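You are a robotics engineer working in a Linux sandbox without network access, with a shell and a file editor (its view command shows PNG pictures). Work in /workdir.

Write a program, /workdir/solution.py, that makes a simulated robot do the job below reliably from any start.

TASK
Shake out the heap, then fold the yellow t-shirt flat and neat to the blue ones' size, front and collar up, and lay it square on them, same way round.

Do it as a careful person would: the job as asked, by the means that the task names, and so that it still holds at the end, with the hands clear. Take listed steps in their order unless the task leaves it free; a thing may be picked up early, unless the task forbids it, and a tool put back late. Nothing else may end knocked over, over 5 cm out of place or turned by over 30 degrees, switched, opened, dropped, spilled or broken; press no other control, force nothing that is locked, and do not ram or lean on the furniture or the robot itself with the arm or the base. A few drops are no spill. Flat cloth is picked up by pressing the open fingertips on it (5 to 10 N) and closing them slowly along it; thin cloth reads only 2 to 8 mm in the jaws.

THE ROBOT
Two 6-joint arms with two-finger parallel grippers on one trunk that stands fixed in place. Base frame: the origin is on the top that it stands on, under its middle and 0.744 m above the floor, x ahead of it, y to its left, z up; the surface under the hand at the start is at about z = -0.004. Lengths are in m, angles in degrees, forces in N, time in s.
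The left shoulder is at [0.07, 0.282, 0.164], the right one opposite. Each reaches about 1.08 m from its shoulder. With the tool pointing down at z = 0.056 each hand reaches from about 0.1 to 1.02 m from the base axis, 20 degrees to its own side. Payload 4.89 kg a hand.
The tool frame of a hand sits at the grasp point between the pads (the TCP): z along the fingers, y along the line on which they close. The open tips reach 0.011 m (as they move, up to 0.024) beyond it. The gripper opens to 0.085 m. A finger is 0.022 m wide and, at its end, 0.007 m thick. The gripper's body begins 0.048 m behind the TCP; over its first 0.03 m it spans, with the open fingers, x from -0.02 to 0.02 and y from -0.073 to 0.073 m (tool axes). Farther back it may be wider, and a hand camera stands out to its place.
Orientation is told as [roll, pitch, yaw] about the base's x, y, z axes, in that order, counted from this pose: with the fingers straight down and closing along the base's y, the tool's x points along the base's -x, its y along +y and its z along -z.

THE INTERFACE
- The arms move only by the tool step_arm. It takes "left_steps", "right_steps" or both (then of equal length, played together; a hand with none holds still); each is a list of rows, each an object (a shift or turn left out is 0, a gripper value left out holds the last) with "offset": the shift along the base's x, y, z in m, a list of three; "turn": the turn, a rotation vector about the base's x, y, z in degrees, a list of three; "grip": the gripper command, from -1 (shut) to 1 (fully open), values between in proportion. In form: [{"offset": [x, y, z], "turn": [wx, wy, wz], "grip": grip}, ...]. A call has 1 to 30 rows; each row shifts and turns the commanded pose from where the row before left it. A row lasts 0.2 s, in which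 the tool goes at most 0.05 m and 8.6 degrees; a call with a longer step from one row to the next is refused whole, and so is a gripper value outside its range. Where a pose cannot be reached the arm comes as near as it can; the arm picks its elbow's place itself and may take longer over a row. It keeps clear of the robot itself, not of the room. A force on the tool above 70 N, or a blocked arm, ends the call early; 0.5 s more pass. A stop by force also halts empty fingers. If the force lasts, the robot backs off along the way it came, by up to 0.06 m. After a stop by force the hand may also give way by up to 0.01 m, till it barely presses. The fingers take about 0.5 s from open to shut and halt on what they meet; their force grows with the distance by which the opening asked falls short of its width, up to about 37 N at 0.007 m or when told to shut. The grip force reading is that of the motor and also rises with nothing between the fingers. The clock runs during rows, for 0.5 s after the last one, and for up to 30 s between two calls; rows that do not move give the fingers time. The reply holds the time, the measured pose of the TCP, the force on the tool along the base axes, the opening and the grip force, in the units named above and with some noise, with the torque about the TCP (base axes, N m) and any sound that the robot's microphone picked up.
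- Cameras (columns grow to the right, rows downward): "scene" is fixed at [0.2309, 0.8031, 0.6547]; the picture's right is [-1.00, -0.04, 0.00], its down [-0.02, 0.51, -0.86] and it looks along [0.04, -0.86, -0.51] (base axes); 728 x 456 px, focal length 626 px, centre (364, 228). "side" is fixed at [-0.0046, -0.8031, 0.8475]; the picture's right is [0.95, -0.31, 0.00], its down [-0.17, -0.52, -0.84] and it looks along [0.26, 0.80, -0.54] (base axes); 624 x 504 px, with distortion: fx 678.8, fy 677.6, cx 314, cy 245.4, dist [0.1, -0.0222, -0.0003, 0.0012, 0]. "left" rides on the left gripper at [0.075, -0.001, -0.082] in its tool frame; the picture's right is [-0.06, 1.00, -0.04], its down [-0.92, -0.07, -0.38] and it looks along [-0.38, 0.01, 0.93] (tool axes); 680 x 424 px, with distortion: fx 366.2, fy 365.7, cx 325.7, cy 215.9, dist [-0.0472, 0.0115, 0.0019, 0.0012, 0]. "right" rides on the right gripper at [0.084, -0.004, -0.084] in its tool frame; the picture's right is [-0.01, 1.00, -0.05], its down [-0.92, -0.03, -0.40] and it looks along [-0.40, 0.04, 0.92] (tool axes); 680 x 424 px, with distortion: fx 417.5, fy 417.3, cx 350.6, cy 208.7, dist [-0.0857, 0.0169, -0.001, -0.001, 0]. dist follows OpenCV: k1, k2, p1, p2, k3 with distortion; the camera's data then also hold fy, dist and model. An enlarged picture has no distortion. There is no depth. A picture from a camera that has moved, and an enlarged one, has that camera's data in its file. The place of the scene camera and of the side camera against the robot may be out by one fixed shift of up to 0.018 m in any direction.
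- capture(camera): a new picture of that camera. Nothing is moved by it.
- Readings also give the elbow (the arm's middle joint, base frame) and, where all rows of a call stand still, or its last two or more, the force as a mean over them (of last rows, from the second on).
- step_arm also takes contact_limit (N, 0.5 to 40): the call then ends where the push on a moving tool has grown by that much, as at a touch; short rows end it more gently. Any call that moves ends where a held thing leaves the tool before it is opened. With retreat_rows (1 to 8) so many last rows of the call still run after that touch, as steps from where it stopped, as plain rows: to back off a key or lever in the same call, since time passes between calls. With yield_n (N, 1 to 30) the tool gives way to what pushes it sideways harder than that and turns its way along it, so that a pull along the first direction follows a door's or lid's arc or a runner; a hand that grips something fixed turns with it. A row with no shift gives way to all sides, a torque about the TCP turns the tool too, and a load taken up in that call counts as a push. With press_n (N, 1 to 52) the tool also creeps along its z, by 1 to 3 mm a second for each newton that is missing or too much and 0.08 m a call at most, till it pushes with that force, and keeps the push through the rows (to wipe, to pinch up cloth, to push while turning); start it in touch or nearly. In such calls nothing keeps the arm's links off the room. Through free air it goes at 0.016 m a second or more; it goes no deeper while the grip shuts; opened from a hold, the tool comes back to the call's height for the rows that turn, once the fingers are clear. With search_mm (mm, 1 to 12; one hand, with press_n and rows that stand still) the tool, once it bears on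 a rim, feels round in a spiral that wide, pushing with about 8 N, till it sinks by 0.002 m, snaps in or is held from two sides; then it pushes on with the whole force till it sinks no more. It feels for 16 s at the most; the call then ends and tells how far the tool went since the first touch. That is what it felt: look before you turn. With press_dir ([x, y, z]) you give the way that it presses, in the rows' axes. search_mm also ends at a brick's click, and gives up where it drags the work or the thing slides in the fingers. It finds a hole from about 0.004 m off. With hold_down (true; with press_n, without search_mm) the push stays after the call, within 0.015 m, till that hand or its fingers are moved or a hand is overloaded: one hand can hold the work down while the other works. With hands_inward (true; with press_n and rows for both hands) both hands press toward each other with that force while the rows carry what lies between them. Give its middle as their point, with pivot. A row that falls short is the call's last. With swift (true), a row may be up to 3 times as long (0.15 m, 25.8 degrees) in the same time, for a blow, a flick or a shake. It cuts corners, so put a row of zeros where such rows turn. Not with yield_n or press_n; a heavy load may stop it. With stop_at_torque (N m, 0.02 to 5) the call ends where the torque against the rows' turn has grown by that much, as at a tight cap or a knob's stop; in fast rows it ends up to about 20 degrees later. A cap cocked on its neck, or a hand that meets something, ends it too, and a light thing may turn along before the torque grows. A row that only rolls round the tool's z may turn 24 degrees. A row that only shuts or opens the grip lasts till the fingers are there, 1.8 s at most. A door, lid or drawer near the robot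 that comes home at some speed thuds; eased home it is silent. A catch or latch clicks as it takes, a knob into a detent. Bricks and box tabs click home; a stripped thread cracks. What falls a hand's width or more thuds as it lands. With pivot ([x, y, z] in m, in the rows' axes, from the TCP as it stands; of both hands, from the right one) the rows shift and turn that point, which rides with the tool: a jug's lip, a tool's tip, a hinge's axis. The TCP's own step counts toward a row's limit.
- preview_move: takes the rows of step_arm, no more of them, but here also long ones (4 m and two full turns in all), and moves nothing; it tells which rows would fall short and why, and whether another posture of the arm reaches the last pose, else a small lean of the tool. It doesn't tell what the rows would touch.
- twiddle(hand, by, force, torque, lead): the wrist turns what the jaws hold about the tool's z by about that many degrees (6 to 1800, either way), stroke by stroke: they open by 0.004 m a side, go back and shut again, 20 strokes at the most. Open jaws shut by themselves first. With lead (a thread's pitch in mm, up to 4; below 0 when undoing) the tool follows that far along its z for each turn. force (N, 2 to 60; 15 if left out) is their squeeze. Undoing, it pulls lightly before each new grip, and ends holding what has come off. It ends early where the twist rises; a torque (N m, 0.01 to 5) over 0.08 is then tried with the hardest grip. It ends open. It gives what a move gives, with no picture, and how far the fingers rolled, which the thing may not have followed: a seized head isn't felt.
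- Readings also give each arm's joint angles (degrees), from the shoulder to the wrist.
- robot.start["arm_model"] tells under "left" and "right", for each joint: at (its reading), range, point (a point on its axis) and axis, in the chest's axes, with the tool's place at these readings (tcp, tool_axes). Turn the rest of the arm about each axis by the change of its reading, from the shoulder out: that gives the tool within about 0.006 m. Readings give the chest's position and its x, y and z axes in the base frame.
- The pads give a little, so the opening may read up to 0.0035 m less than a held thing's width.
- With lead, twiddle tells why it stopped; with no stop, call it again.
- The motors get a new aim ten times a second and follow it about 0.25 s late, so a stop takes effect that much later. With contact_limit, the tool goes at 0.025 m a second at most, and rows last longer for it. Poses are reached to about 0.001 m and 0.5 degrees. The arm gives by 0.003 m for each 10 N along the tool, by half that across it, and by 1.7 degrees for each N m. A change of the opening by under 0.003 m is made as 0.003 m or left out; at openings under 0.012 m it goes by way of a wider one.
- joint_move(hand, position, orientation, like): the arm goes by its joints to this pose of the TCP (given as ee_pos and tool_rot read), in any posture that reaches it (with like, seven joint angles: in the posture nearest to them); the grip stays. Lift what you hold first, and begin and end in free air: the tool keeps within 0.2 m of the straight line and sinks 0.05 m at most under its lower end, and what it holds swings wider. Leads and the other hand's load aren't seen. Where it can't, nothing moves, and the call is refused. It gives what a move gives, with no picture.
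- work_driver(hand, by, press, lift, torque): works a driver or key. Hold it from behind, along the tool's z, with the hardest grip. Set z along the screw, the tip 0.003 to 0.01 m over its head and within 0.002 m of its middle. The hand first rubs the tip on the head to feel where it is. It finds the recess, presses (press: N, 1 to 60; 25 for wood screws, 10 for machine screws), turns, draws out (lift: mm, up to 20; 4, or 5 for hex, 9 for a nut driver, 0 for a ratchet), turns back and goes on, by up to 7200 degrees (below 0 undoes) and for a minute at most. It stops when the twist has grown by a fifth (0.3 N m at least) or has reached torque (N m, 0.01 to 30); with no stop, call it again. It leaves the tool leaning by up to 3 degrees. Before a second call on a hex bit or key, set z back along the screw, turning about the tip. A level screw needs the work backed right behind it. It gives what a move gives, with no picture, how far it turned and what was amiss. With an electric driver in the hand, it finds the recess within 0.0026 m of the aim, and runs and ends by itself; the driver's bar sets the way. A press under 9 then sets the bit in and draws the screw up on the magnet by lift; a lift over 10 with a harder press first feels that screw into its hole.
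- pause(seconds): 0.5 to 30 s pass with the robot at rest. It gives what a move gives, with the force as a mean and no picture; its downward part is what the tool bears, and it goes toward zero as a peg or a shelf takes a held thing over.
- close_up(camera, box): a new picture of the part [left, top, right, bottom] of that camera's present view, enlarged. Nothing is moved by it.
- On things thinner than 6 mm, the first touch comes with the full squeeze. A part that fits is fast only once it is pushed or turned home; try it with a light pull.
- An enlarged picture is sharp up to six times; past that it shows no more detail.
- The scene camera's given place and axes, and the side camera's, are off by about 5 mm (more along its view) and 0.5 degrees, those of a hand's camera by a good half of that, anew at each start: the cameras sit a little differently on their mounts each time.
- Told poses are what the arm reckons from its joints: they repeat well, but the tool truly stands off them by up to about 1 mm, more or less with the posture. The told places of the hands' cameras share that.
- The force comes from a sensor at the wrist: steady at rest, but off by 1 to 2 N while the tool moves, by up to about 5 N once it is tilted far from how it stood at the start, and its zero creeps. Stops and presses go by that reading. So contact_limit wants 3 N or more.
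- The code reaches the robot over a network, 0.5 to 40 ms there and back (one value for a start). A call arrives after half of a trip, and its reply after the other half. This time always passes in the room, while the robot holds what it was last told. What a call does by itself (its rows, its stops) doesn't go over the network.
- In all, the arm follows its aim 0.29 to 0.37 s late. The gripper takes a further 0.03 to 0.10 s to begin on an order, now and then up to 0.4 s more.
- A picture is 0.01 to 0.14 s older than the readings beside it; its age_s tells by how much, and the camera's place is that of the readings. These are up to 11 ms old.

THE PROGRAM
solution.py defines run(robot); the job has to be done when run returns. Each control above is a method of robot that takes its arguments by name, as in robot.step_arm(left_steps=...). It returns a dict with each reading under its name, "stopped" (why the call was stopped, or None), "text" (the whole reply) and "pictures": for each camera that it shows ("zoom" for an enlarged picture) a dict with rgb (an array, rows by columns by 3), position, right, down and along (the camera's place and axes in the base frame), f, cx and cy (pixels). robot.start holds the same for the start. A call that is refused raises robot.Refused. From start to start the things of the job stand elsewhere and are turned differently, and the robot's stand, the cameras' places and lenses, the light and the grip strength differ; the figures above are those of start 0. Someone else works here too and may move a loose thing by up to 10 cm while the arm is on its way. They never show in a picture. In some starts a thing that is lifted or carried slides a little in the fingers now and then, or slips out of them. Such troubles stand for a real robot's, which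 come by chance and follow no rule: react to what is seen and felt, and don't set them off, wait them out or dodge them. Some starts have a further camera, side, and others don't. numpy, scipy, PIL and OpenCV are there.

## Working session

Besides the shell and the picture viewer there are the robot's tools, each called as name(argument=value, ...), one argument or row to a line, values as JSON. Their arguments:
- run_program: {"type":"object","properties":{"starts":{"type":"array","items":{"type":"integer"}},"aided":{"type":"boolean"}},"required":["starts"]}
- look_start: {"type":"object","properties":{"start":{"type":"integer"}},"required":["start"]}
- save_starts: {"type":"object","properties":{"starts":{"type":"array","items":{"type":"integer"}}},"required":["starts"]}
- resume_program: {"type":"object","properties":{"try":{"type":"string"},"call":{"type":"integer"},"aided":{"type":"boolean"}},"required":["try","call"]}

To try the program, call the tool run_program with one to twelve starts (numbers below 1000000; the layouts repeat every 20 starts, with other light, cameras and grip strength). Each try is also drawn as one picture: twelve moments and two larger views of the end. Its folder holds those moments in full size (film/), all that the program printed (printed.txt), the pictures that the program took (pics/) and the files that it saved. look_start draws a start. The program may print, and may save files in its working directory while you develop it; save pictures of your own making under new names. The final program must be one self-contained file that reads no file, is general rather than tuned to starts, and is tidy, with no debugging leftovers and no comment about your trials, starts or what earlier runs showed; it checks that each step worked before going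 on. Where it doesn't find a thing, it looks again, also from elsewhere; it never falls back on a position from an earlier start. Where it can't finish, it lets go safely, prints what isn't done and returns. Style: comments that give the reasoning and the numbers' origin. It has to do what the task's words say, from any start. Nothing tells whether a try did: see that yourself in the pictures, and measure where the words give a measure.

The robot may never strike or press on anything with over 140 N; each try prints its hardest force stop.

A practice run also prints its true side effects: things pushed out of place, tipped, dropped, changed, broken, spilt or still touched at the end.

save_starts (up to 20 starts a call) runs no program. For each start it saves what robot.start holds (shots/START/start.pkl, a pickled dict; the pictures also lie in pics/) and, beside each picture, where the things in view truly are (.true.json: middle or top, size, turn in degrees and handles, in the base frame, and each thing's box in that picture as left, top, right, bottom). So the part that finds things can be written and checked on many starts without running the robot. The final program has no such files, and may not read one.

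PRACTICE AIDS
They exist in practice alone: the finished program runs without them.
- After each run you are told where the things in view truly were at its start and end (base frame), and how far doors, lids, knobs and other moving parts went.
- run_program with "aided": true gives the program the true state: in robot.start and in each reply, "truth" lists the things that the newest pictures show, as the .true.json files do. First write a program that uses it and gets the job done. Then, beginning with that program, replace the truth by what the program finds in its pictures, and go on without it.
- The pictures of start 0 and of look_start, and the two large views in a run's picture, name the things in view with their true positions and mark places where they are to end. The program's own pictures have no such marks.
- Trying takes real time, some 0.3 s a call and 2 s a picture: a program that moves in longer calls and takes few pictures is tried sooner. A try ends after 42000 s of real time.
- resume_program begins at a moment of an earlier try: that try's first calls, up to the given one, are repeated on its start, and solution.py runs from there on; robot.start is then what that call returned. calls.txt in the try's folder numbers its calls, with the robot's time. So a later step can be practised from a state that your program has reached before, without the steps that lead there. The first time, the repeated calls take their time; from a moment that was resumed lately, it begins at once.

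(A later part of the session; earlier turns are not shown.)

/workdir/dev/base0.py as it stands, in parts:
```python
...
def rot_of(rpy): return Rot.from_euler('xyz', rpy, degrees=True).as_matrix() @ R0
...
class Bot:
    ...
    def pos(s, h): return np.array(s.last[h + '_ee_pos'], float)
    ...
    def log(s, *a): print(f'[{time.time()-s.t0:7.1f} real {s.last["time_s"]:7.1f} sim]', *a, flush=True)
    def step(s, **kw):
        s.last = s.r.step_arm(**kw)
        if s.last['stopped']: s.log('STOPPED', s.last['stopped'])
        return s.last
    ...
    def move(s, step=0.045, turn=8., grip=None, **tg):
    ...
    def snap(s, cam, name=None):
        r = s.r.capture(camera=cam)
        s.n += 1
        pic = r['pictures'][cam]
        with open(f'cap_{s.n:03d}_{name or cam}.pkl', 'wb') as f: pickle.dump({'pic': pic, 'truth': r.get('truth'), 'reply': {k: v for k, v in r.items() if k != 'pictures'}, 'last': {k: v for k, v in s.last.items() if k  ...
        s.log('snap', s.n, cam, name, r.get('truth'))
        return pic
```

View /workdir/runs/003_start0/film.png

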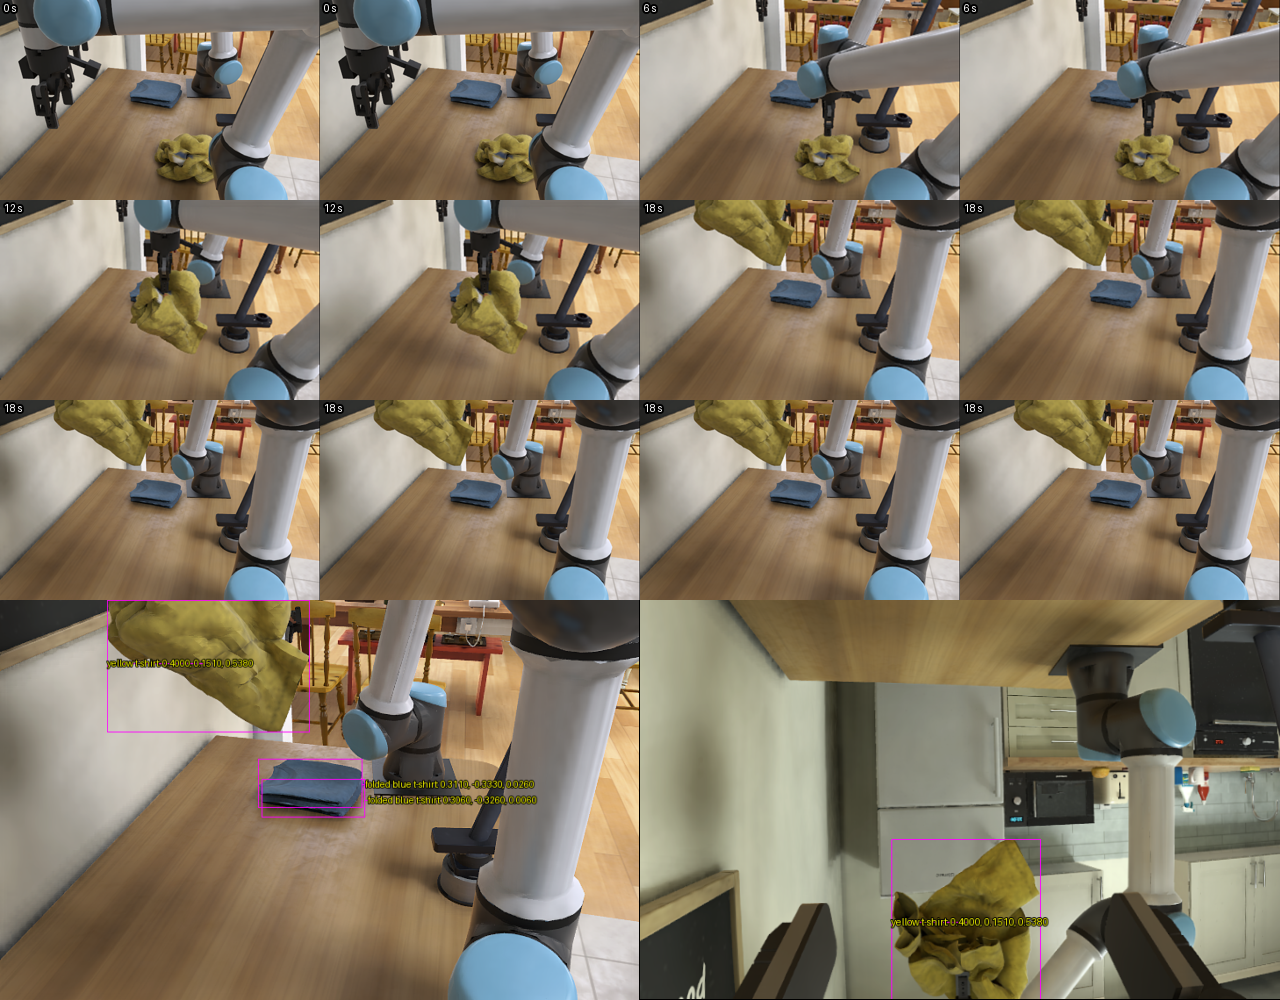

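```bash
cd /workdir && cat > dev/mont.py <<'EOF'
import sys
from PIL import Image, ImageDraw
def mont(files, out, cols=2, w=680):
    ims=[Image.open(f).convert('RGB') for f in files]
    ims=[im.resize((w,int(im.height*w/im.width)),Image.LANCZOS) for im in ims]
    h=max(im.height for im in ims); rows=(len(ims)+cols-1)//cols
    W=Image.new('RGB',(cols*w,rows*h))
    for k,(im,f) in enumerate(zip(ims,files)):
        ImageDraw.Draw(im).text((3,3),'/'.join(f.split('/')[-3:]),fill=(255,0,0))
        W.paste(im,((k%cols)*w,(k//cols)*h))
    W.save(out)
if __name__=='__main__':
    mont(sys.argv[4:], sys.argv[1], int(sys.argv[2]), int(sys.argv[3]))
EOF
python3 dev/mont.py my/m.png 2 900 runs/003_start0/pics/00[2356]*.png
```

```text
(no output)
```

View /workdir/my/m.png

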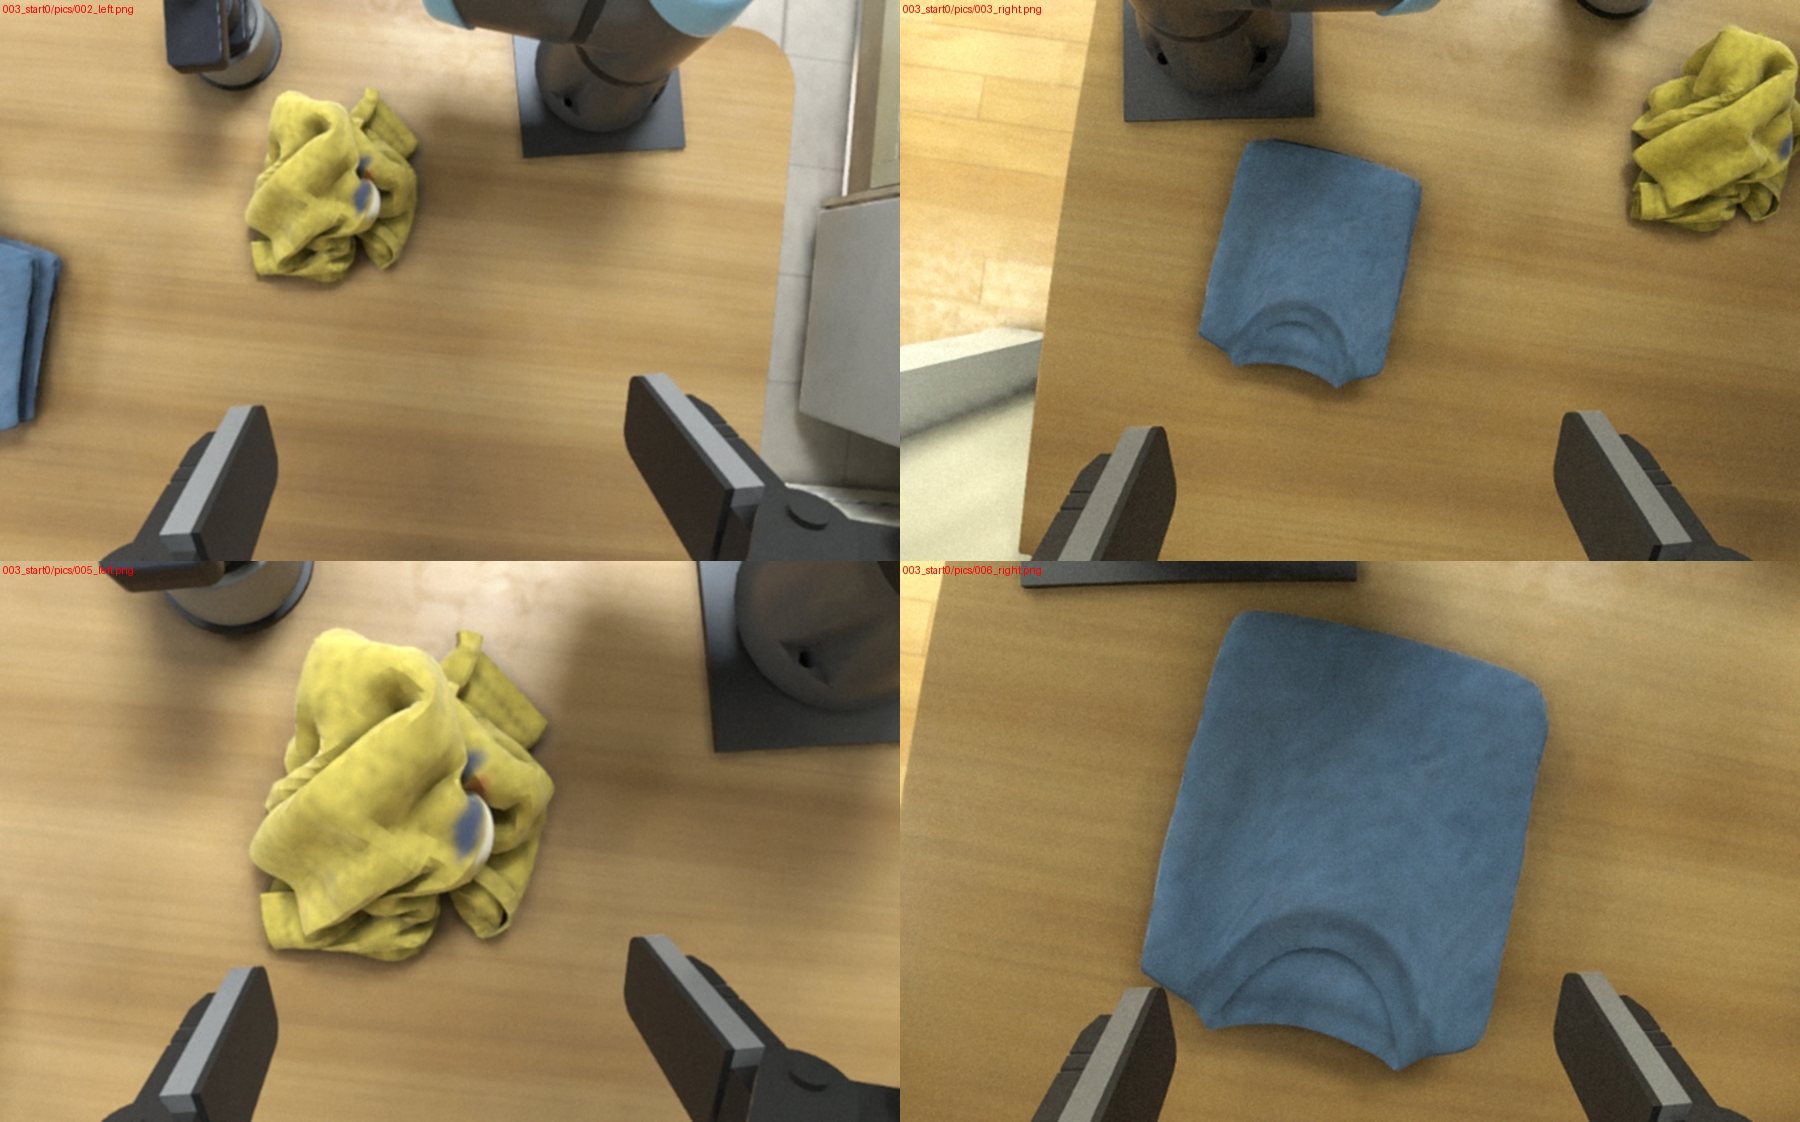

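```bash
cd /workdir && python3 dev/mont.py my/m.png 2 800 runs/003_start0/pics/01[6789]*.png; ps aux | head -30
```

```text
USER       PID %CPU %MEM    VSZ   RSS TTY      STAT START   TIME COMMAND
root         1  0.2  0.3  64716 12608 ?        S<Ll 16:43   0:02 /process_api --firecracker-init --addr 0.0.0.0:2024 --max-ws-buffer-size 32768 --block-local-connections --log-vsock-port 5002 --control-vsock-port 5001 --listen-vsock-port 2024 --tcp-readiness-only --auth-required
root         2  0.0  0.0      0     0 ?        S    16:43   0:00 [kthreadd]
root         3  0.0  0.0      0     0 ?        S    16:43   0:00 [pool_workqueue_release]
root         4  0.0  0.0      0     0 ?        I<   16:43   0:00 [kworker/R-rcu_gp]
root         5  0.0  0.0      0     0 ?        I<   16:43   0:00 [kworker/R-sync_wq]
root         6  0.0  0.0      0     0 ?        I<   16:43   0:00 [kworker/R-kvfree_rcu_reclaim]
root         7  0.0  0.0      0     0 ?        I<   16:43   0:00 [kworker/R-slub_flushwq]
root         8  0.0  0.0      0     0 ?        I<   16:43   0:00 [kworker/R-netns]
root        10  0.0  0.0      0     0 ?        I<   16:43   0:00 [kworker/0:0H-kblockd]
root        11  0.0  0.0      0     0 ?        I    16:43   0:00 [kworker/0:1-mm_percpu_wq]
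root        12  0.0  0.0      0     0 ?        I    16:43   0:00 [kworker/u8:0-ext4-rsv-conversion]
root        13  0.0  0.0      0     0 ?        I<   16:43   0:00 [kworker/R-mm_percpu_wq]
root        14  0.0  0.0      0     0 ?        S    16:43   0:00 [ksoftirqd/0]
root        15  0.0  0.0      0     0 ?        I    16:43   0:00 [rcu_preempt]
root        16  0.0  0.0      0     0 ?        S    16:43   0:00 [rcu_exp_par_gp_kthread_worker/0]
root        17  0.0  0.0      0     0 ?        S    16:43   0:00 [rcu_exp_gp_kthread_worker]
root        18  0.0  0.0      0     0 ?        S    16:43   0:00 [migration/0]
root        19  0.0  0.0      0     0 ?        I<   16:43   0:00 [kworker/R-vmap_drain]
root        20  0.0  0.0      0     0 ?        I<   16:43   0:00 [kworker/R-vmap_drain_helpers]
root        21  0.0  0.0      0     0 ?        S    16:43   0:00 [cpuhp/0]
root        22  0.0  0.0      0     0 ?        S    16:43   0:00 [cpuhp/1]
root        23  0.0  0.0      0     0 ?        S    16:43   0:00 [migration/1]
root        24  0.0  0.0      0     0 ?        S    16:43   0:00 [ksoftirqd/1]
root        25  0.0  0.0      0     0 ?        I    16:43   0:00 [kworker/1:0-mm_percpu_wq]
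root        26  0.0  0.0      0     0 ?        I<   16:43   0:00 [kworker/1:0H-kblockd]
root        27  0.0  0.0      0     0 ?        S    16:43   0:00 [kdevtmpfs]
root        28  0.0  0.0      0     0 ?        I<   16:43   0:00 [kworker/R-inet_frag_wq]
root        29  0.0  0.0      0     0 ?        I    16:43   0:00 [rcu_tasks_kthread]
root        30  0.0  0.0      0     0 ?        I    16:43   0:00 [rcu_tasks_rude_kthread]
```

View /workdir/my/m.png

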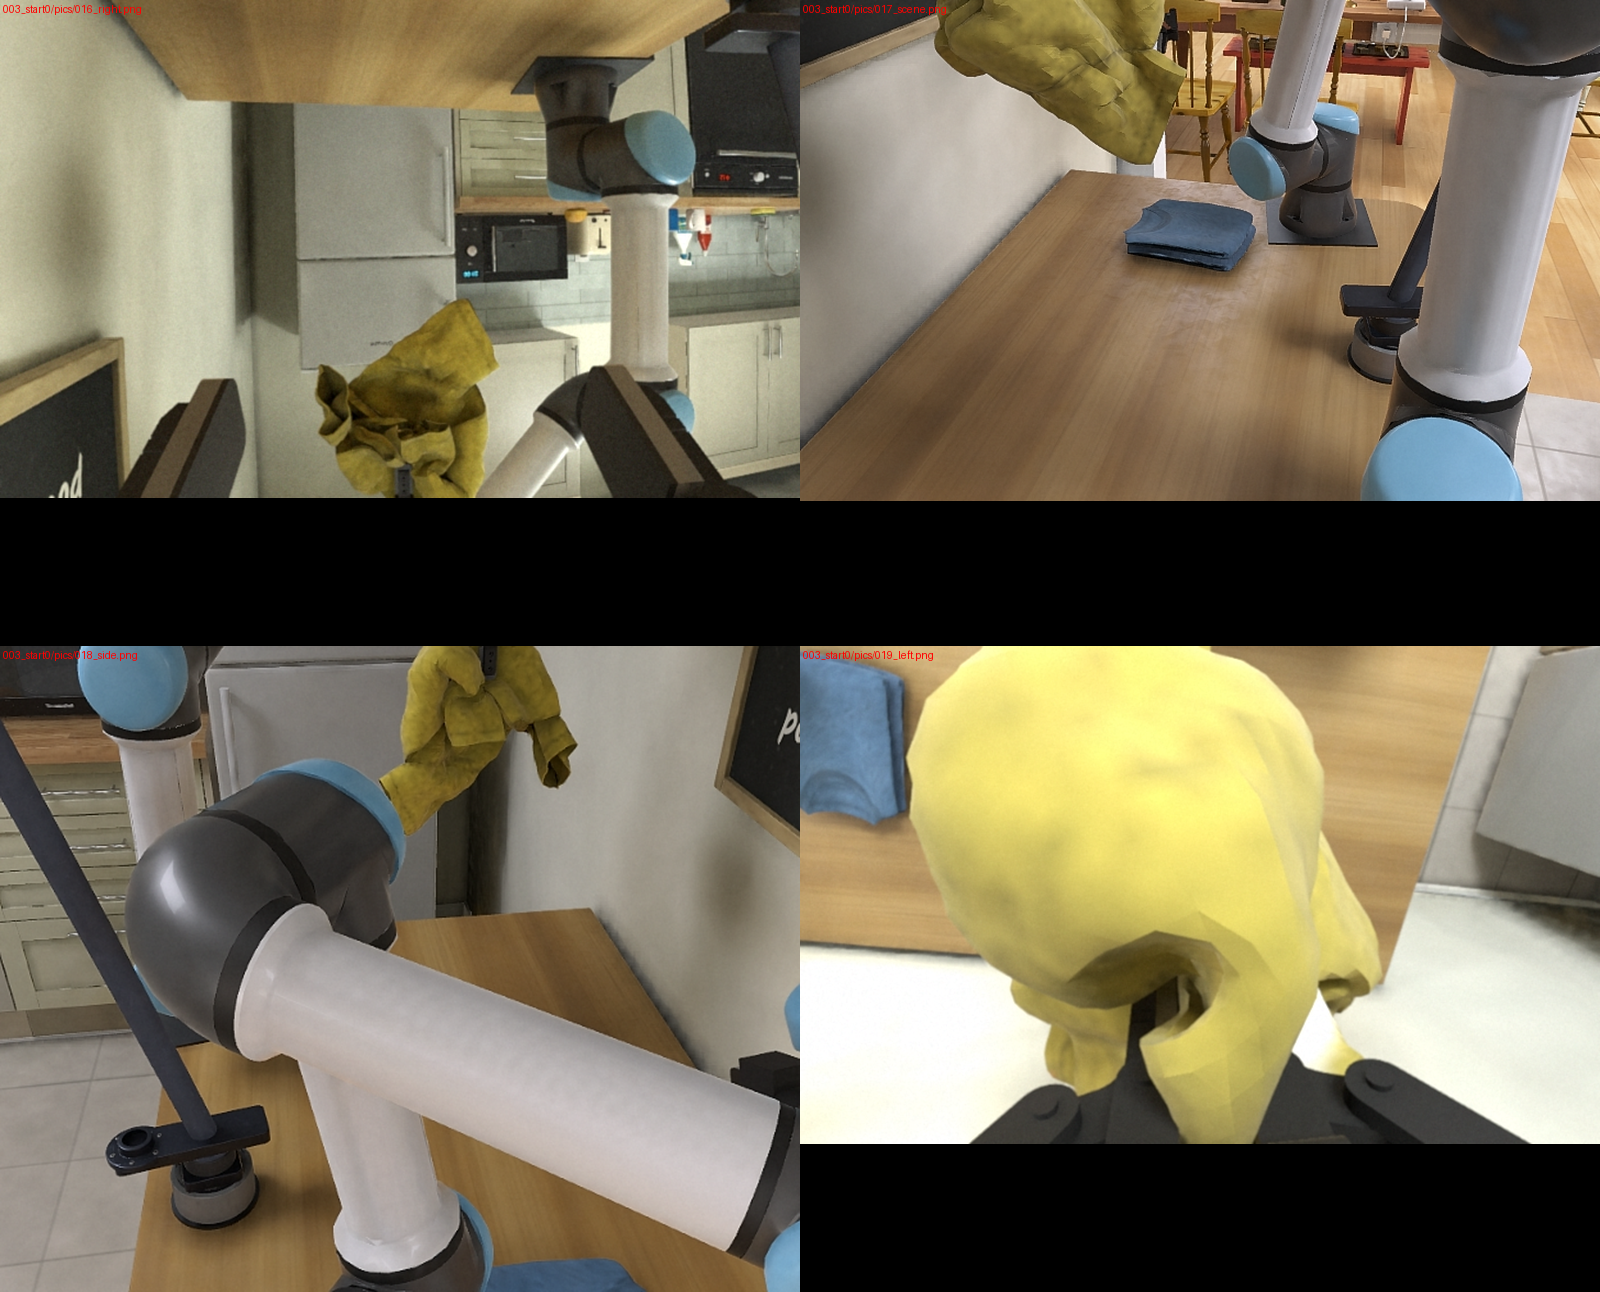

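```bash
cd /workdir && cat >> dev/base0.py <<'EOF'
    def brief(s, tag=''):
        r = s.last
        s.log(tag, *[f"{h[0]}: p{r[h+'_ee_pos']} r{r[h+'_tool_rot']} F{r[h+'_ft_force']} o{r[h+'_opening']}" for h in ('left', 'right')])
    def shirt(s, r=None):
        for t in (r or s.last).get('truth') or []:
            if 'yellow' in t['name']: return t
    def path(s, swift=False, **tg):
        """tg: hand -> list of (pos, R, grip) absolute, one per row"""
        rows = {}
        for h, L in tg.items():
            p, R = s.pos(h), s.R(h); out = []
            for q, Q, g in L:
                q = p if q is None else np.array(q, float)
                Q = R if Q is None else (np.array(Q) if np.ndim(Q) == 2 else rot_of(Q))
                row = {'offset': (q - p).tolist(), 'turn': Rot.from_matrix(Q @ R.T).as_rotvec(degrees=True).tolist()}
                if g is not None: row['grip'] = g
                out.append(row); p, R = q, Q
            rows[h + '_steps'] = out
        return s.step(**rows, **({'swift': True} if swift else {}))
def G(w): return float(np.clip(w / 0.085 * 2 - 1, -1, 1))
def reach(w): return 0.011 + math.sqrt(0.0571**2 - (w / 2 - 0.0054)**2) - 0.0434
EOF
cat > dev/e2.py <<'EOF'
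def run(robot):
    b = Bot(robot); print('wall clock', time.strftime('%H:%M:%S'))
    T = b.shirt(); c = np.array(T['centre']); oc = np.array(T['own_corners'])
    exp = {0.276: 'A', 0.271: 'B', 0.26: 'C', 0.232: 'D'}[c[0]]
    b.move(left=([0.36, 0.3, 0.55], [0, 22, 0]), right=([0.36, -0.25, 0.55], [0, 23, 0]))
    b.snap('left'); b.snap('right')
    b.move(left=([0.45, 0.35, 0.05], [0, 0, 0]), grip=G(0.04))
    b.move(left=([0.45, 0.35, 0.0], [0, 0, 0]), step=0.002, contact_limit=4)
    b.brief('touch'); print(b.last['text'])
    b.step(left_steps=[{}]*3); b.brief()
    zt = b.pos('left')[2] - reach(0.04); print('table', zt)
    for i in range(3):
        b.step(left_steps=[{'offset': [0, 0, -0.001]}, {}, {}]); b.brief('1mm')
    b.move(left=([0.45, 0.35, 0.16], [0, 0, 0]))
    def look(z=0.3):
        b.snap('right'); b.snap('scene'); b.snap('side')
    def shake(hs, a=0.1, n=3):
        rows = ([{'offset': [0, 0, a]}, {'offset': [0, 0, -a]}] * n)
        b.step(**{h + '_steps': rows for h in hs}, swift=True); b.brief('shaken')
    if exp != 'A':
        b.move(right=([0.4, -0.42, 0.42], [0, -66, 90]))
    if exp == 'A':
        pl, pr = oc[3].copy(), oc[2].copy()
        for p in (pl, pr):
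            p[:2] += 0.012 * (c - p)[:2] / np.linalg.norm((c - p)[:2]); p[2] = zt + reach(0.05) - 0.001
        up = np.array([0, 0, 1.])
        b.move(left=(pl + .13 * up, [0, 0, 0]), right=(pr + .13 * up, [0, 0, 20]), grip=G(0.05)); b.brief()
        b.move(left=(pl, None), right=(pr, None), step=0.03); b.brief('down')
        rows = [{'grip': G(w), 'offset': [0, 0, 0.0006]} for w in (0.04, .03, .02, .01, 0)] + [{}]
        b.step(left_steps=rows, right_steps=rows); b.brief('shut')
        b.move(left=([0.36, 0.32, 0.45], [0, 0, 0]), right=([0.36, 0.02, 0.45], [0, 0, 0])); b.brief('up')
        b.snap('scene'); b.snap('side')
        for w in (0.4, 0.45, 0.48, 0.51, 0.54, 0.57, 0.6):
            b.move(left=([0.36, 0.17 + w / 2, 0.5], [0, 0, 0]), right=([0.36, 0.17 - w / 2, 0.5], [0, 0, 0])); b.brief(f'w {w}')
            if b.last['right_ft_force'][1] - b.last['left_ft_force'][1] > 3: break
        b.snap('scene'); b.snap('side')
        shake(['left', 'right'])
        b.snap('scene'); b.snap('side'); b.snap('left')
    elif exp in 'BD':
        p = c.copy(); p[2] = 0.08 if exp == 'B' else 0.06
        b.move(left=([p[0], p[1], 0.16], [0, 0, 0]), grip=G(0.04))
        b.move(left=(p, None), step=0.03); b.brief('down')
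        b.step(left_steps=[{'grip': -1, 'offset': [0, 0, 0.0005]}, {'offset': [0, 0, 0.0005]}]); b.brief('shut')
        b.move(left=([0.4, 0.15, 0.58], None)); b.brief('up'); look()
        shake(['left'], 0.1 if exp == 'B' else 0.15); look()
    elif exp == 'C':
        p = oc[3].copy(); p[:2] += 0.012 * (c - p)[:2] / np.linalg.norm((c - p)[:2]); p[2] = zt + reach(0.05) - 0.001
        b.move(left=([p[0], p[1], 0.16], [0, 0, 0]), grip=G(0.05))
        b.move(left=(p, None), step=0.03); b.brief('down')
        rows = [{'grip': G(w), 'offset': [0, 0, 0.0006]} for w in (0.04, .03, .02, .01, 0)] + [{}]
        b.step(left_steps=rows); b.brief('shut')
        b.move(left=([0.4, 0.15, 0.65], None)); b.brief('up'); look()
        shake(['left'], -0.1); look()
    print('wall clock', time.strftime('%H:%M:%S'))
EOF
sed -i "s/s.log('snap', s.n, cam, name, r.get('truth'))/t = s.shirt(r); s.log('snap', s.n, cam, name, t and (t['own_corners'], t['neck'], t['lies_open'], t['top_z']))/" dev/base0.py
cat dev/base0.py dev/e2.py > solution.py
```

```text
(no output)
```

run_program(
  starts=[5,13,15,9],
  aided=true,
)

```text
start 5: the program ran to its end; ended at 50 s after 24 calls; force stops 0; side effects: wash tee is still touched; picture: runs/004_start5/film.png
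truly, at the start (base frame, m): yellow t-shirt middle [0.276, 0.149, 0.027], its own corners (two of the hem, then the upper outer ends) [[0.243, 0.142, 0.005], [0.267, 0.132, -0.002], [0.322, 0.056, -0.002], [0.262, 0.252, -0.002]], the middle of its top edge [0.321, 0.161, -0.002], 22% lying open; folded blue t-shirt middle [0.476, -0.171, 0.027]; folded blue t-shirt middle [0.469, -0.167, 0.007]
truly, at the end (base frame, m): yellow t-shirt middle [0.351, 0.113, 0.419], its own corners (two of the hem, then the upper outer ends) [[0.334, 0.19, 0.23], [0.346, -0.057, 0.294], [0.36, -0.053, 0.474], [0.356, 0.394, 0.483]], the middle of its top edge [0.378, 0.15, 0.39], 24% lying open
0.0851
[   14.7 real    19.4 sim]  l: p[0.2643, 0.2401, 0.1459] r[0.0, 0.2, 0.0] F[0.4, 0.3, 0.3] o0.0502 r: p[0.3171, 0.066, 0.1475] r[-0.2, 0.1, 20.1] F[-0.7, 0.6, 1.1] o0.0502
[   25.7 real    21.1 sim] down l: p[0.2644, 0.2387, 0.023] r[-1.0, 0.0, -0.2] F[-1.0, -3.6, 18.0] o0.0528 r: p[0.317, 0.0684, 0.0214] r[0.6, -0.3, 20.1] F[-3.1, 1.7, 13.4] o0.0515
[  392.0 real    42.4 sim] shut l: p[0.264, 0.2403, 0.0253] r[-0.1, 0.1, 0.1] F[1.5, 0.7, 7.7] o0.0033 r: p[0.3173, 0.0696, 0.025] r[0.4, -0.4, 20.1] F[-0.4, 2.0, 13.3] o0.0079
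[  435.3 real    45.0 sim] up l: p[0.3601, 0.3193, 0.4442] r[-0.1, 0.2, 0.1] F[-0.1, -2.6, -0.1] o0.0033 r: p[0.3595, 0.0175, 0.4452] r[-0.4, 0.4, -0.1] F[-0.8, 2.9, -0.6] o0.0076
[  435.9 real    45.0 sim] snap 3 scene None ([[0.307, 0.212, 0.156], [0.365, -0.002, 0.244], [0.359, 0.017, 0.418], [0.356, 0.32, 0.427]], [0.404, 0.178, 0.31], 0.25, 0.443)
[  437.0 real    45.0 sim] snap 4 side None ([[0.309, 0.213, 0.155], [0.365, -0.003, 0.245], [0.359, 0.017, 0.418], [0.356, 0.32, 0.427]], [0.405, 0.178, 0.31], 0.25, 0.443)
[  450.8 real    46.2 sim] w 0.4 l: p[0.3596, 0.3707, 0.5008] r[0.2, 0.0, 0.1] F[0.2, -1.4, -0.3] o0.0026 r: p[0.3598, -0.0302, 0.4993] r[0.0, 0.2, 0.1] F[-1.3, 1.2, -0.9] o0.0076
[  470.9 real    47.8 sim] w 0.45 l: p[0.3594, 0.3932, 0.4998] r[-0.3, -0.3, -0.1] F[0.4, -9.5, 0.2] o0.0023 r: p[0.3598, -0.0527, 0.5006] r[0.4, -0.2, -0.1] F[-1.8, 11.0, -0.1] o0.0076
[  471.6 real    47.8 sim] snap 5 scene None ([[0.336, 0.189, 0.23], [0.352, -0.055, 0.295], [0.36, -0.053, 0.473], [0.356, 0.394, 0.482]], [0.384, 0.15, 0.39], 0.24, 0.498)
[  472.2 real    47.8 sim] snap 6 side None ([[0.336, 0.189, 0.23], [0.352, -0.055, 0.295], [0.36, -0.053, 0.473], [0.356, 0.394, 0.482]], [0.385, 0.15, 0.39], 0.24, 0.498)
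[  499.9 real    49.9 sim] shaken l: p[0.3597, 0.3936, 0.5005] r[-0.5, 0.1, 0.1] F[0.6, -9.2, 0.2] o0.0023 r: p[0.3601, -0.0527, 0.5009] r[0.6, -0.2, 0.2] F[-1.0, 10.1, 0.7] o0.0076
[  500.6 real    49.9 sim] snap 7 scene None ([[0.333, 0.191, 0.231], [0.346, -0.056, 0.294], [0.36, -0.053, 0.474], [0.356, 0.394, 0.483]], [0.38, 0.15, 0.39], 0.23, 0.499)
[  501.3 real    49.9 sim] snap 8 side None ([[0.333, 0.191, 0.23], [0.346, -0.056, 0.294], [0.36, -0.053, 0.474], [0.356, 0.394, 0.483]], [0.379, 0.15, 0.39], 0.24, 0.499)
[  502.2 real    49.9 sim] snap 9 left None ([[0.334, 0.19, 0.23], [0.346, -0.057, 0.294], [0.36, -0.053, 0.474], [0.356, 0.394, 0.483]], [0.378, 0.15, 0.39], 0.24, 0.499)
wall clock 17:09:57

start 13: the program ran to its end; ended at 30 s after 22 calls; force stops 0; side effects: wash tee is still touched; picture: runs/004_start13/film.png
truly, at the start (base frame, m): yellow t-shirt middle [0.271, 0.159, 0.025], its own corners (two of the hem, then the upper outer ends) [[0.239, 0.148, 0.003], [0.265, 0.141, -0.004], [0.33, 0.073, -0.004], [0.243, 0.259, -0.004]], the middle of its top edge [0.314, 0.177, -0.004], 22% lying open
truly, at the end (base frame, m): yellow t-shirt middle [0.385, 0.154, 0.538], its own corners (two of the hem, then the upper outer ends) [[0.379, 0.156, 0.461], [0.399, 0.138, 0.487], [0.447, 0.113, 0.443], [0.305, 0.173, 0.387]], the middle of its top edge [0.423, 0.156, 0.455], 15% lying open; folded blue t-shirt middle [0.326, -0.265, 0.025]
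im]  l: p[0.4512, 0.3508, 0.0168] r[-0.1, -0.2, 0.1] F[0.2, 0.1, 0.5] o0.0404 r: p[0.3592, -0.2497, 0.5502] r[0.0, 22.9, 0.1] F[0.4, 0.0, -0.1] o0.0852
table -0.006001902141140023
[    9.7 real    12.5 sim] 1mm l: p[0.4512, 0.3508, 0.0168] r[-0.1, -0.1, 0.1] F[-0.3, 0.0, 3.2] o0.0404 r: p[0.3592, -0.2497, 0.5502] r[0.0, 22.9, 0.1] F[0.1, 0.1, -0.1] o0.0852
[   10.6 real    13.8 sim] 1mm l: p[0.4512, 0.3508, 0.0168] r[-0.1, -0.1, 0.1] F[-1.1, -0.3, 6.0] o0.0404 r: p[0.3592, -0.2497, 0.5502] r[0.0, 22.9, 0.1] F[0.3, 0.2, -0.2] o0.0852
[   11.6 real    15.0 sim] 1mm l: p[0.4512, 0.3508, 0.0167] r[-0.1, 0.0, 0.1] F[-1.8, -0.3, 8.6] o0.0408 r: p[0.3592, -0.2497, 0.5502] r[0.0, 22.9, 0.1] F[0.2, 0.1, -0.1] o0.0852
[   21.1 real    23.1 sim] down l: p[0.2712, 0.1589, 0.08] r[0.3, 0.2, -0.3] F[0.1, 0.6, -0.2] o0.0404 r: p[0.3998, -0.4203, 0.42] r[-0.4, -66.2, 90.2] F[0.1, 0.7, 0.2] o0.0852
[   41.5 real    25.4 sim] shut l: p[0.2711, 0.1588, 0.0805] r[0.3, 0.2, -0.3] F[0.2, 0.3, 0.0] o0.0048 r: p[0.3997, -0.4203, 0.42] r[-0.4, -66.2, 90.2] F[0.1, 0.6, 0.4] o0.0852
[   73.4 real    28.4 sim] up l: p[0.3992, 0.151, 0.5805] r[0.3, 0.2, -0.2] F[0.6, -0.3, -1.5] o0.0048 r: p[0.3997, -0.4203, 0.42] r[-0.4, -66.2, 90.2] F[-0.2, 0.7, 0.3] o0.0852
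[   74.8 real    28.4 sim] snap 3 right None ([[0.38, 0.157, 0.365], [0.399, 0.139, 0.391], [0.451, 0.111, 0.347], [0.308, 0.172, 0.29]], [0.424, 0.157, 0.359], 0.15, 0.582)
[   75.6 real    28.4 sim] snap 4 scene None ([[0.38, 0.157, 0.365], [0.399, 0.139, 0.391], [0.449, 0.112, 0.347], [0.307, 0.171, 0.29]], [0.423, 0.156, 0.359], 0.15, 0.582)
[   76.4 real    28.4 sim] snap 5 side None ([[0.379, 0.156, 0.365], [0.399, 0.138, 0.391], [0.447, 0.113, 0.347], [0.307, 0.17, 0.29]], [0.423, 0.156, 0.359], 0.15, 0.582)
[   90.6 real    29.8 sim] shaken l: p[0.3992, 0.1509, 0.6769] r[0.2, -0.1, -0.3] F[0.5, 0.1, -1.3] o0.0048 r: p[0.3997, -0.4204, 0.42] r[-0.4, -66.2, 90.2] F[0.0, 0.7, 0.4] o0.0852
[   91.3 real    29.8 sim] snap 6 right None ([[0.38, 0.157, 0.461], [0.399, 0.139, 0.487], [0.449, 0.112, 0.443], [0.307, 0.172, 0.386]], [0.424, 0.156, 0.456], 0.15, 0.678)
[   92.0 real    29.8 sim] snap 7 scene None ([[0.379, 0.157, 0.461], [0.399, 0.139, 0.487], [0.448, 0.112, 0.443], [0.306, 0.172, 0.387]], [0.423, 0.156, 0.455], 0.15, 0.678)
[   92.9 real    29.8 sim] snap 8 side None ([[0.379, 0.156, 0.461], [0.399, 0.138, 0.487], [0.447, 0.113, 0.443], [0.306, 0.172, 0.387]], [0.423, 0.156, 0.455], 0.15, 0.678)
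wall clock 17:03:10

start 15: the program ran to its end; ended at 42 s after 22 calls; force stops 0; side effects: wash tee is still touched; picture: runs/004_start15/film.png
truly, at the start (base frame, m): yellow t-shirt middle [0.26, 0.025, 0.029], its own corners (two of the hem, then the upper outer ends) [[0.229, 0.013, 0.007], [0.254, 0.007, 0.0], [0.32, -0.061, 0.0], [0.232, 0.125, 0.0]], the middle of its top edge [0.304, 0.042, 0.0], 21% lying open; folded blue t-shirt middle [0.438, -0.263, 0.029]; folded blue t-shirt middle [0.43, -0.265, 0.008]
truly, at the end (base frame, m): yellow t-shirt middle [0.388, 0.143, 0.342], its own corners (two of the hem, then the upper outer ends) [[0.327, 0.163, 0.277], [0.344, 0.169, 0.13], [0.446, 0.104, 0.148], [0.396, 0.151, 0.623]], the middle of its top edge [0.406, 0.213, 0.373], 12% lying open; folded blue t-shirt middle [0.438, -0.263, 0.029]; folded blue t-shirt middle [0.43, -0.265, 0.008]
06, 0.0209] r[0.0, -0.1, 0.2] F[-0.3, -0.6, 0.8] o0.0403 r: p[0.3592, -0.2496, 0.5498] r[0.0, 22.9, 0.0] F[1.5, 0.4, -0.8] o0.0851
table -0.0019019021411400237
[    9.7 real    12.1 sim] 1mm l: p[0.4503, 0.3507, 0.0208] r[-0.1, 0.0, 0.2] F[-1.3, -0.2, 3.5] o0.0403 r: p[0.3592, -0.2496, 0.5498] r[0.0, 22.9, 0.0] F[1.3, 0.4, -0.7] o0.0851
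[   10.7 real    13.3 sim] 1mm l: p[0.4503, 0.3507, 0.0208] r[-0.1, 0.0, 0.2] F[-1.8, -0.4, 6.7] o0.0403 r: p[0.3592, -0.2497, 0.5499] r[0.0, 22.9, 0.0] F[1.3, 0.2, -0.9] o0.0851
[   11.7 real    14.6 sim] 1mm l: p[0.4503, 0.3506, 0.0208] r[-0.1, 0.0, 0.2] F[-2.8, -0.9, 9.3] o0.0403 r: p[0.3592, -0.2497, 0.5499] r[0.0, 22.9, 0.0] F[1.2, 0.3, -0.8] o0.0851
[   25.2 real    23.6 sim] down l: p[0.2366, 0.1107, 0.0238] r[-0.8, -0.2, -0.3] F[-1.8, -3.8, 15.8] o0.0528 r: p[0.3996, -0.4204, 0.4195] r[0.0, -66.2, 89.9] F[3.2, -1.6, -1.2] o0.0851
[  168.0 real    35.9 sim] shut l: p[0.2369, 0.113, 0.0266] r[0.1, -0.5, -0.1] F[-0.7, 2.8, 15.0] o0.0029 r: p[0.3996, -0.4203, 0.4195] r[0.0, -66.2, 89.9] F[3.0, -1.4, -1.2] o0.0851
[  192.5 real    39.5 sim] up l: p[0.3991, 0.1508, 0.6459] r[0.1, -0.3, -0.2] F[-1.0, -0.5, -1.0] o0.0029 r: p[0.3996, -0.4203, 0.4195] r[0.0, -66.2, 89.8] F[3.0, -1.4, -1.2] o0.0851
[  193.7 real    39.5 sim] snap 3 right None ([[0.332, 0.183, 0.276], [0.386, 0.167, 0.13], [0.435, 0.074, 0.153], [0.396, 0.152, 0.623]], [0.434, 0.199, 0.373], 0.13, 0.636)
[  194.3 real    39.5 sim] snap 4 scene None ([[0.328, 0.181, 0.277], [0.385, 0.171, 0.13], [0.439, 0.078, 0.153], [0.396, 0.152, 0.623]], [0.43, 0.202, 0.373], 0.13, 0.636)
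[  195.7 real    39.5 sim] snap 5 side None ([[0.323, 0.179, 0.278], [0.382, 0.176, 0.131], [0.444, 0.084, 0.152], [0.396, 0.152, 0.623]], [0.423, 0.205, 0.373], 0.12, 0.636)
[  214.9 real    42.2 sim] shaken l: p[0.3995, 0.1505, 0.6464] r[0.1, -0.4, -0.2] F[-0.6, -0.7, -0.6] o0.0029 r: p[0.3995, -0.4208, 0.4194] r[0.0, -66.2, 89.8] F[3.2, -2.4, -1.5] o0.0851
[  215.8 real    42.2 sim] snap 6 right None ([[0.329, 0.161, 0.277], [0.346, 0.163, 0.13], [0.448, 0.098, 0.15], [0.396, 0.151, 0.624]], [0.411, 0.21, 0.373], 0.12, 0.637)
[  216.6 real    42.2 sim] snap 7 scene None ([[0.328, 0.162, 0.277], [0.345, 0.166, 0.13], [0.447, 0.1, 0.149], [0.396, 0.151, 0.624]], [0.409, 0.211, 0.373], 0.12, 0.637)
[  217.6 real    42.2 sim] snap 8 side None ([[0.327, 0.163, 0.277], [0.345, 0.168, 0.13], [0.446, 0.103, 0.148], [0.396, 0.151, 0.623]], [0.407, 0.213, 0.373], 0.12, 0.637)
wall clock 17:05:14

start 9: the program ran to its end; ended at 30 s after 22 calls; force stops 0; side effects: wash tee is still touched; picture: runs/004_start9/film.png
truly, at the start (base frame, m): yellow t-shirt middle [0.232, 0.018, 0.025], its own corners (two of the hem, then the upper outer ends) [[0.198, 0.013, 0.002], [0.223, 0.002, -0.004], [0.274, -0.077, -0.005], [0.222, 0.122, -0.004]], the middle of its top edge [0.278, 0.028, -0.004], 21% lying open; folded blue t-shirt middle [0.405, -0.255, 0.024]; folded blue t-shirt middle [0.398, -0.251, 0.004]
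truly, at the end (base frame, m): yellow t-shirt middle [0.394, 0.152, 0.552], its own corners (two of the hem, then the upper outer ends) [[0.375, 0.114, 0.499], [0.408, 0.141, 0.505], [0.441, 0.101, 0.47], [0.326, 0.172, 0.38]], the middle of its top edge [0.436, 0.167, 0.48], 13% lying open; folded blue t-shirt middle [0.405, -0.255, 0.024]; folded blue t-shirt middle [0.398, -0.251, 0.004]
im]  l: p[0.4497, 0.3497, 0.0169] r[0.1, 0.3, 0.0] F[0.4, -0.5, -0.3] o0.0405 r: p[0.3603, -0.2501, 0.5503] r[0.0, 22.9, 0.1] F[0.2, 0.8, 0.7] o0.0853
table -0.005901902141140024
[    9.1 real    11.8 sim] 1mm l: p[0.4496, 0.3497, 0.0168] r[0.0, 0.2, 0.0] F[-0.4, -0.5, 2.6] o0.0405 r: p[0.3603, -0.2501, 0.5503] r[0.0, 22.9, 0.1] F[0.6, 0.9, 0.9] o0.0853
[   10.1 real    13.1 sim] 1mm l: p[0.4496, 0.3497, 0.0168] r[0.0, 0.2, 0.0] F[-1.5, -0.4, 5.4] o0.0405 r: p[0.3603, -0.2501, 0.5503] r[0.0, 22.9, 0.1] F[0.6, 0.6, 0.9] o0.0853
[   11.1 real    14.3 sim] 1mm l: p[0.4496, 0.3497, 0.0168] r[0.0, 0.0, 0.0] F[-2.8, -0.8, 8.1] o0.0405 r: p[0.3603, -0.2502, 0.5503] r[0.0, 22.9, 0.1] F[0.4, 0.4, 0.8] o0.0853
[   24.0 real    23.3 sim] down l: p[0.2326, 0.0176, 0.0606] r[0.0, 0.1, 0.0] F[-0.4, -0.2, 0.3] o0.0405 r: p[0.3993, -0.4196, 0.4199] r[-0.2, -65.8, 90.0] F[-0.4, -1.8, -0.4] o0.0853
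[   42.5 real    24.5 sim] shut l: p[0.233, 0.0175, 0.0619] r[0.0, 0.1, 0.0] F[0.0, -0.3, 0.0] o0.0052 r: p[0.3993, -0.4196, 0.4199] r[-0.2, -65.8, 90.0] F[-0.2, -1.6, -0.5] o0.0853
[   84.0 real    27.8 sim] up l: p[0.3993, 0.1504, 0.58] r[0.1, 0.2, 0.0] F[0.6, -0.7, -1.0] o0.0052 r: p[0.3993, -0.4196, 0.4199] r[-0.2, -65.8, 90.0] F[-0.3, -1.5, -0.1] o0.0853
[   85.4 real    27.8 sim] snap 3 right None ([[0.373, 0.114, 0.401], [0.405, 0.141, 0.407], [0.437, 0.101, 0.371], [0.322, 0.174, 0.284]], [0.433, 0.167, 0.381], 0.13, 0.581)
[   86.1 real    27.8 sim] snap 4 scene None ([[0.373, 0.114, 0.401], [0.405, 0.14, 0.407], [0.437, 0.101, 0.371], [0.321, 0.174, 0.284]], [0.433, 0.167, 0.381], 0.13, 0.581)
[   86.8 real    27.8 sim] snap 5 side None ([[0.374, 0.114, 0.401], [0.405, 0.14, 0.407], [0.436, 0.101, 0.371], [0.32, 0.174, 0.284]], [0.433, 0.166, 0.381], 0.13, 0.581)
[  109.5 real    29.7 sim] shaken l: p[0.3985, 0.1513, 0.6781] r[-0.1, -0.4, 0.0] F[0.4, 0.0, -1.0] o0.0052 r: p[0.3993, -0.4195, 0.4199] r[-0.2, -65.9, 90.0] F[0.0, -1.5, -0.6] o0.0853
[  110.1 real    29.7 sim] snap 6 right None ([[0.374, 0.114, 0.499], [0.408, 0.141, 0.505], [0.441, 0.1, 0.47], [0.326, 0.171, 0.38]], [0.436, 0.167, 0.48], 0.13, 0.679)
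[  110.6 real    29.7 sim] snap 7 scene None ([[0.375, 0.114, 0.499], [0.408, 0.141, 0.505], [0.441, 0.1, 0.47], [0.326, 0.171, 0.38]], [0.436, 0.167, 0.48], 0.13, 0.679)
[  111.3 real    29.7 sim] snap 8 side None ([[0.375, 0.114, 0.499], [0.408, 0.141, 0.505], [0.441, 0.101, 0.47], [0.326, 0.172, 0.38]], [0.436, 0.167, 0.48], 0.13, 0.679)
wall clock 17:03:28
```

```bash
cd /workdir; grep -h -A1 -E "STOPPED|wall" runs/004_*/printed.txt | cut -c1-250; ls runs/004_start5/pics runs/004_start15/pics | grep png | tr '\n' ' '; python3 dev/mont.py my/m.png 3 640 $(ls runs/004_start5/pics/*.png | tail -7 | sed -n '1,2p;5,6p')  $(ls runs/004_start15/pics/*.png | tail -3) $(ls runs/004_start13/pics/*.png | tail -3 | sed -n '1p;3p')
```

```text
wall clock 17:01:37
[    2.4 real     2.7 sim] snap 1 left None ([[0.239, 0.148, 0.003], [0.265, 0.141, -0.004], [0.33, 0.073, -0.004], [0.243, 0.259, -0.004]], [0.314, 0.177, -0.004], 0.22, 0.095)
--
[    7.8 real    10.1 sim] STOPPED stopped in row 19 (left hand): the force on the tool changed by as much as was asked; the commanded pose now lies on the row's line, as far along as the tool got
[    7.8 real    10.1 sim] touch l: p[0.4512, 0.3508, 0.0168] r[-0.1, -0.2, 0.1] F[0.1, -0.2, 0.5] o0.0404 r: p[0.3592, -0.2497, 0.5502] r[0.0, 22.9, 0.1] F[0.1, 0.1, -0.1] o0.0852
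--
wall clock 17:03:10
--
wall clock 17:01:37
[    2.3 real     2.5 sim] snap 1 left None ([[0.229, 0.013, 0.007], [0.254, 0.007, 0.0], [0.32, -0.061, 0.0], [0.232, 0.125, 0.0]], [0.304, 0.042, 0.0], 0.21, 0.099)
--
[    7.7 real     9.6 sim] STOPPED stopped in row 17 (left hand): the force on the tool changed by as much as was asked; the commanded pose now lies on the row's line, as far along as the tool got
[    7.7 real     9.6 sim] touch l: p[0.4503, 0.3507, 0.0209] r[-0.1, 0.0, 0.2] F[0.0, -0.8, 1.1] o0.0403 r: p[0.3592, -0.2496, 0.5498] r[0.0, 22.9, 0.0] F[1.3, 0.4, -0.7] o0.0851
--
wall clock 17:05:14
--
wall clock 17:01:35
[    2.1 real     2.5 sim] snap 1 left None ([[0.243, 0.142, 0.005], [0.267, 0.132, -0.002], [0.322, 0.056, -0.002], [0.262, 0.252, -0.002]], [0.321, 0.161, -0.002], 0.22, 0.097)
--
[    7.3 real     9.7 sim] STOPPED stopped in row 18 (left hand): the force on the tool changed by as much as was asked; the commanded pose now lies on the row's line, as far along as the tool got
[    7.3 real     9.7 sim] touch l: p[0.4495, 0.3505, 0.0194] r[0.0, -0.1, -0.1] F[0.3, -0.2, 1.0] o0.0403 r: p[0.3601, -0.2492, 0.5493] r[-0.1, 23.0, -0.2] F[-0.3, 0.1, 1.1] o0.0851
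--
wall clock 17:09:57
--
wall clock 17:01:37
[    1.9 real     2.1 sim] snap 1 left None ([[0.198, 0.013, 0.002], [0.223, 0.002, -0.004], [0.274, -0.077, -0.005], [0.222, 0.122, -0.004]], [0.278, 0.028, -0.004], 0.21, 0.095)
--
[    7.1 real     9.4 sim] STOPPED stopped in row 19 (left hand): the force on the tool changed by as much as was asked; the commanded pose now lies on the row's line, as far along as the tool got
[    7.1 real     9.4 sim] touch l: p[0.4497, 0.3497, 0.0169] r[0.0, 0.3, 0.0] F[0.6, -0.3, 0.0] o0.0405 r: p[0.3603, -0.2501, 0.5503] r[0.0, 22.9, 0.1] F[0.0, 0.6, 0.7] o0.0853
--
wall clock 17:03:28
000_left.png 000_right.png 000_scene.png 000_side.png 002_left.png 003_right.png 021_right.png 022_scene.png 023_side.png 025_right.png 026_scene.png 027_side.png 000_left.png 000_right.png 000_scene.png 000_side.png 002_left.png 003_right.png 019_scene.png 020_side.png 023_scene.png 024_side.png 026_scene.png 027_side.png 028_left.png 
```

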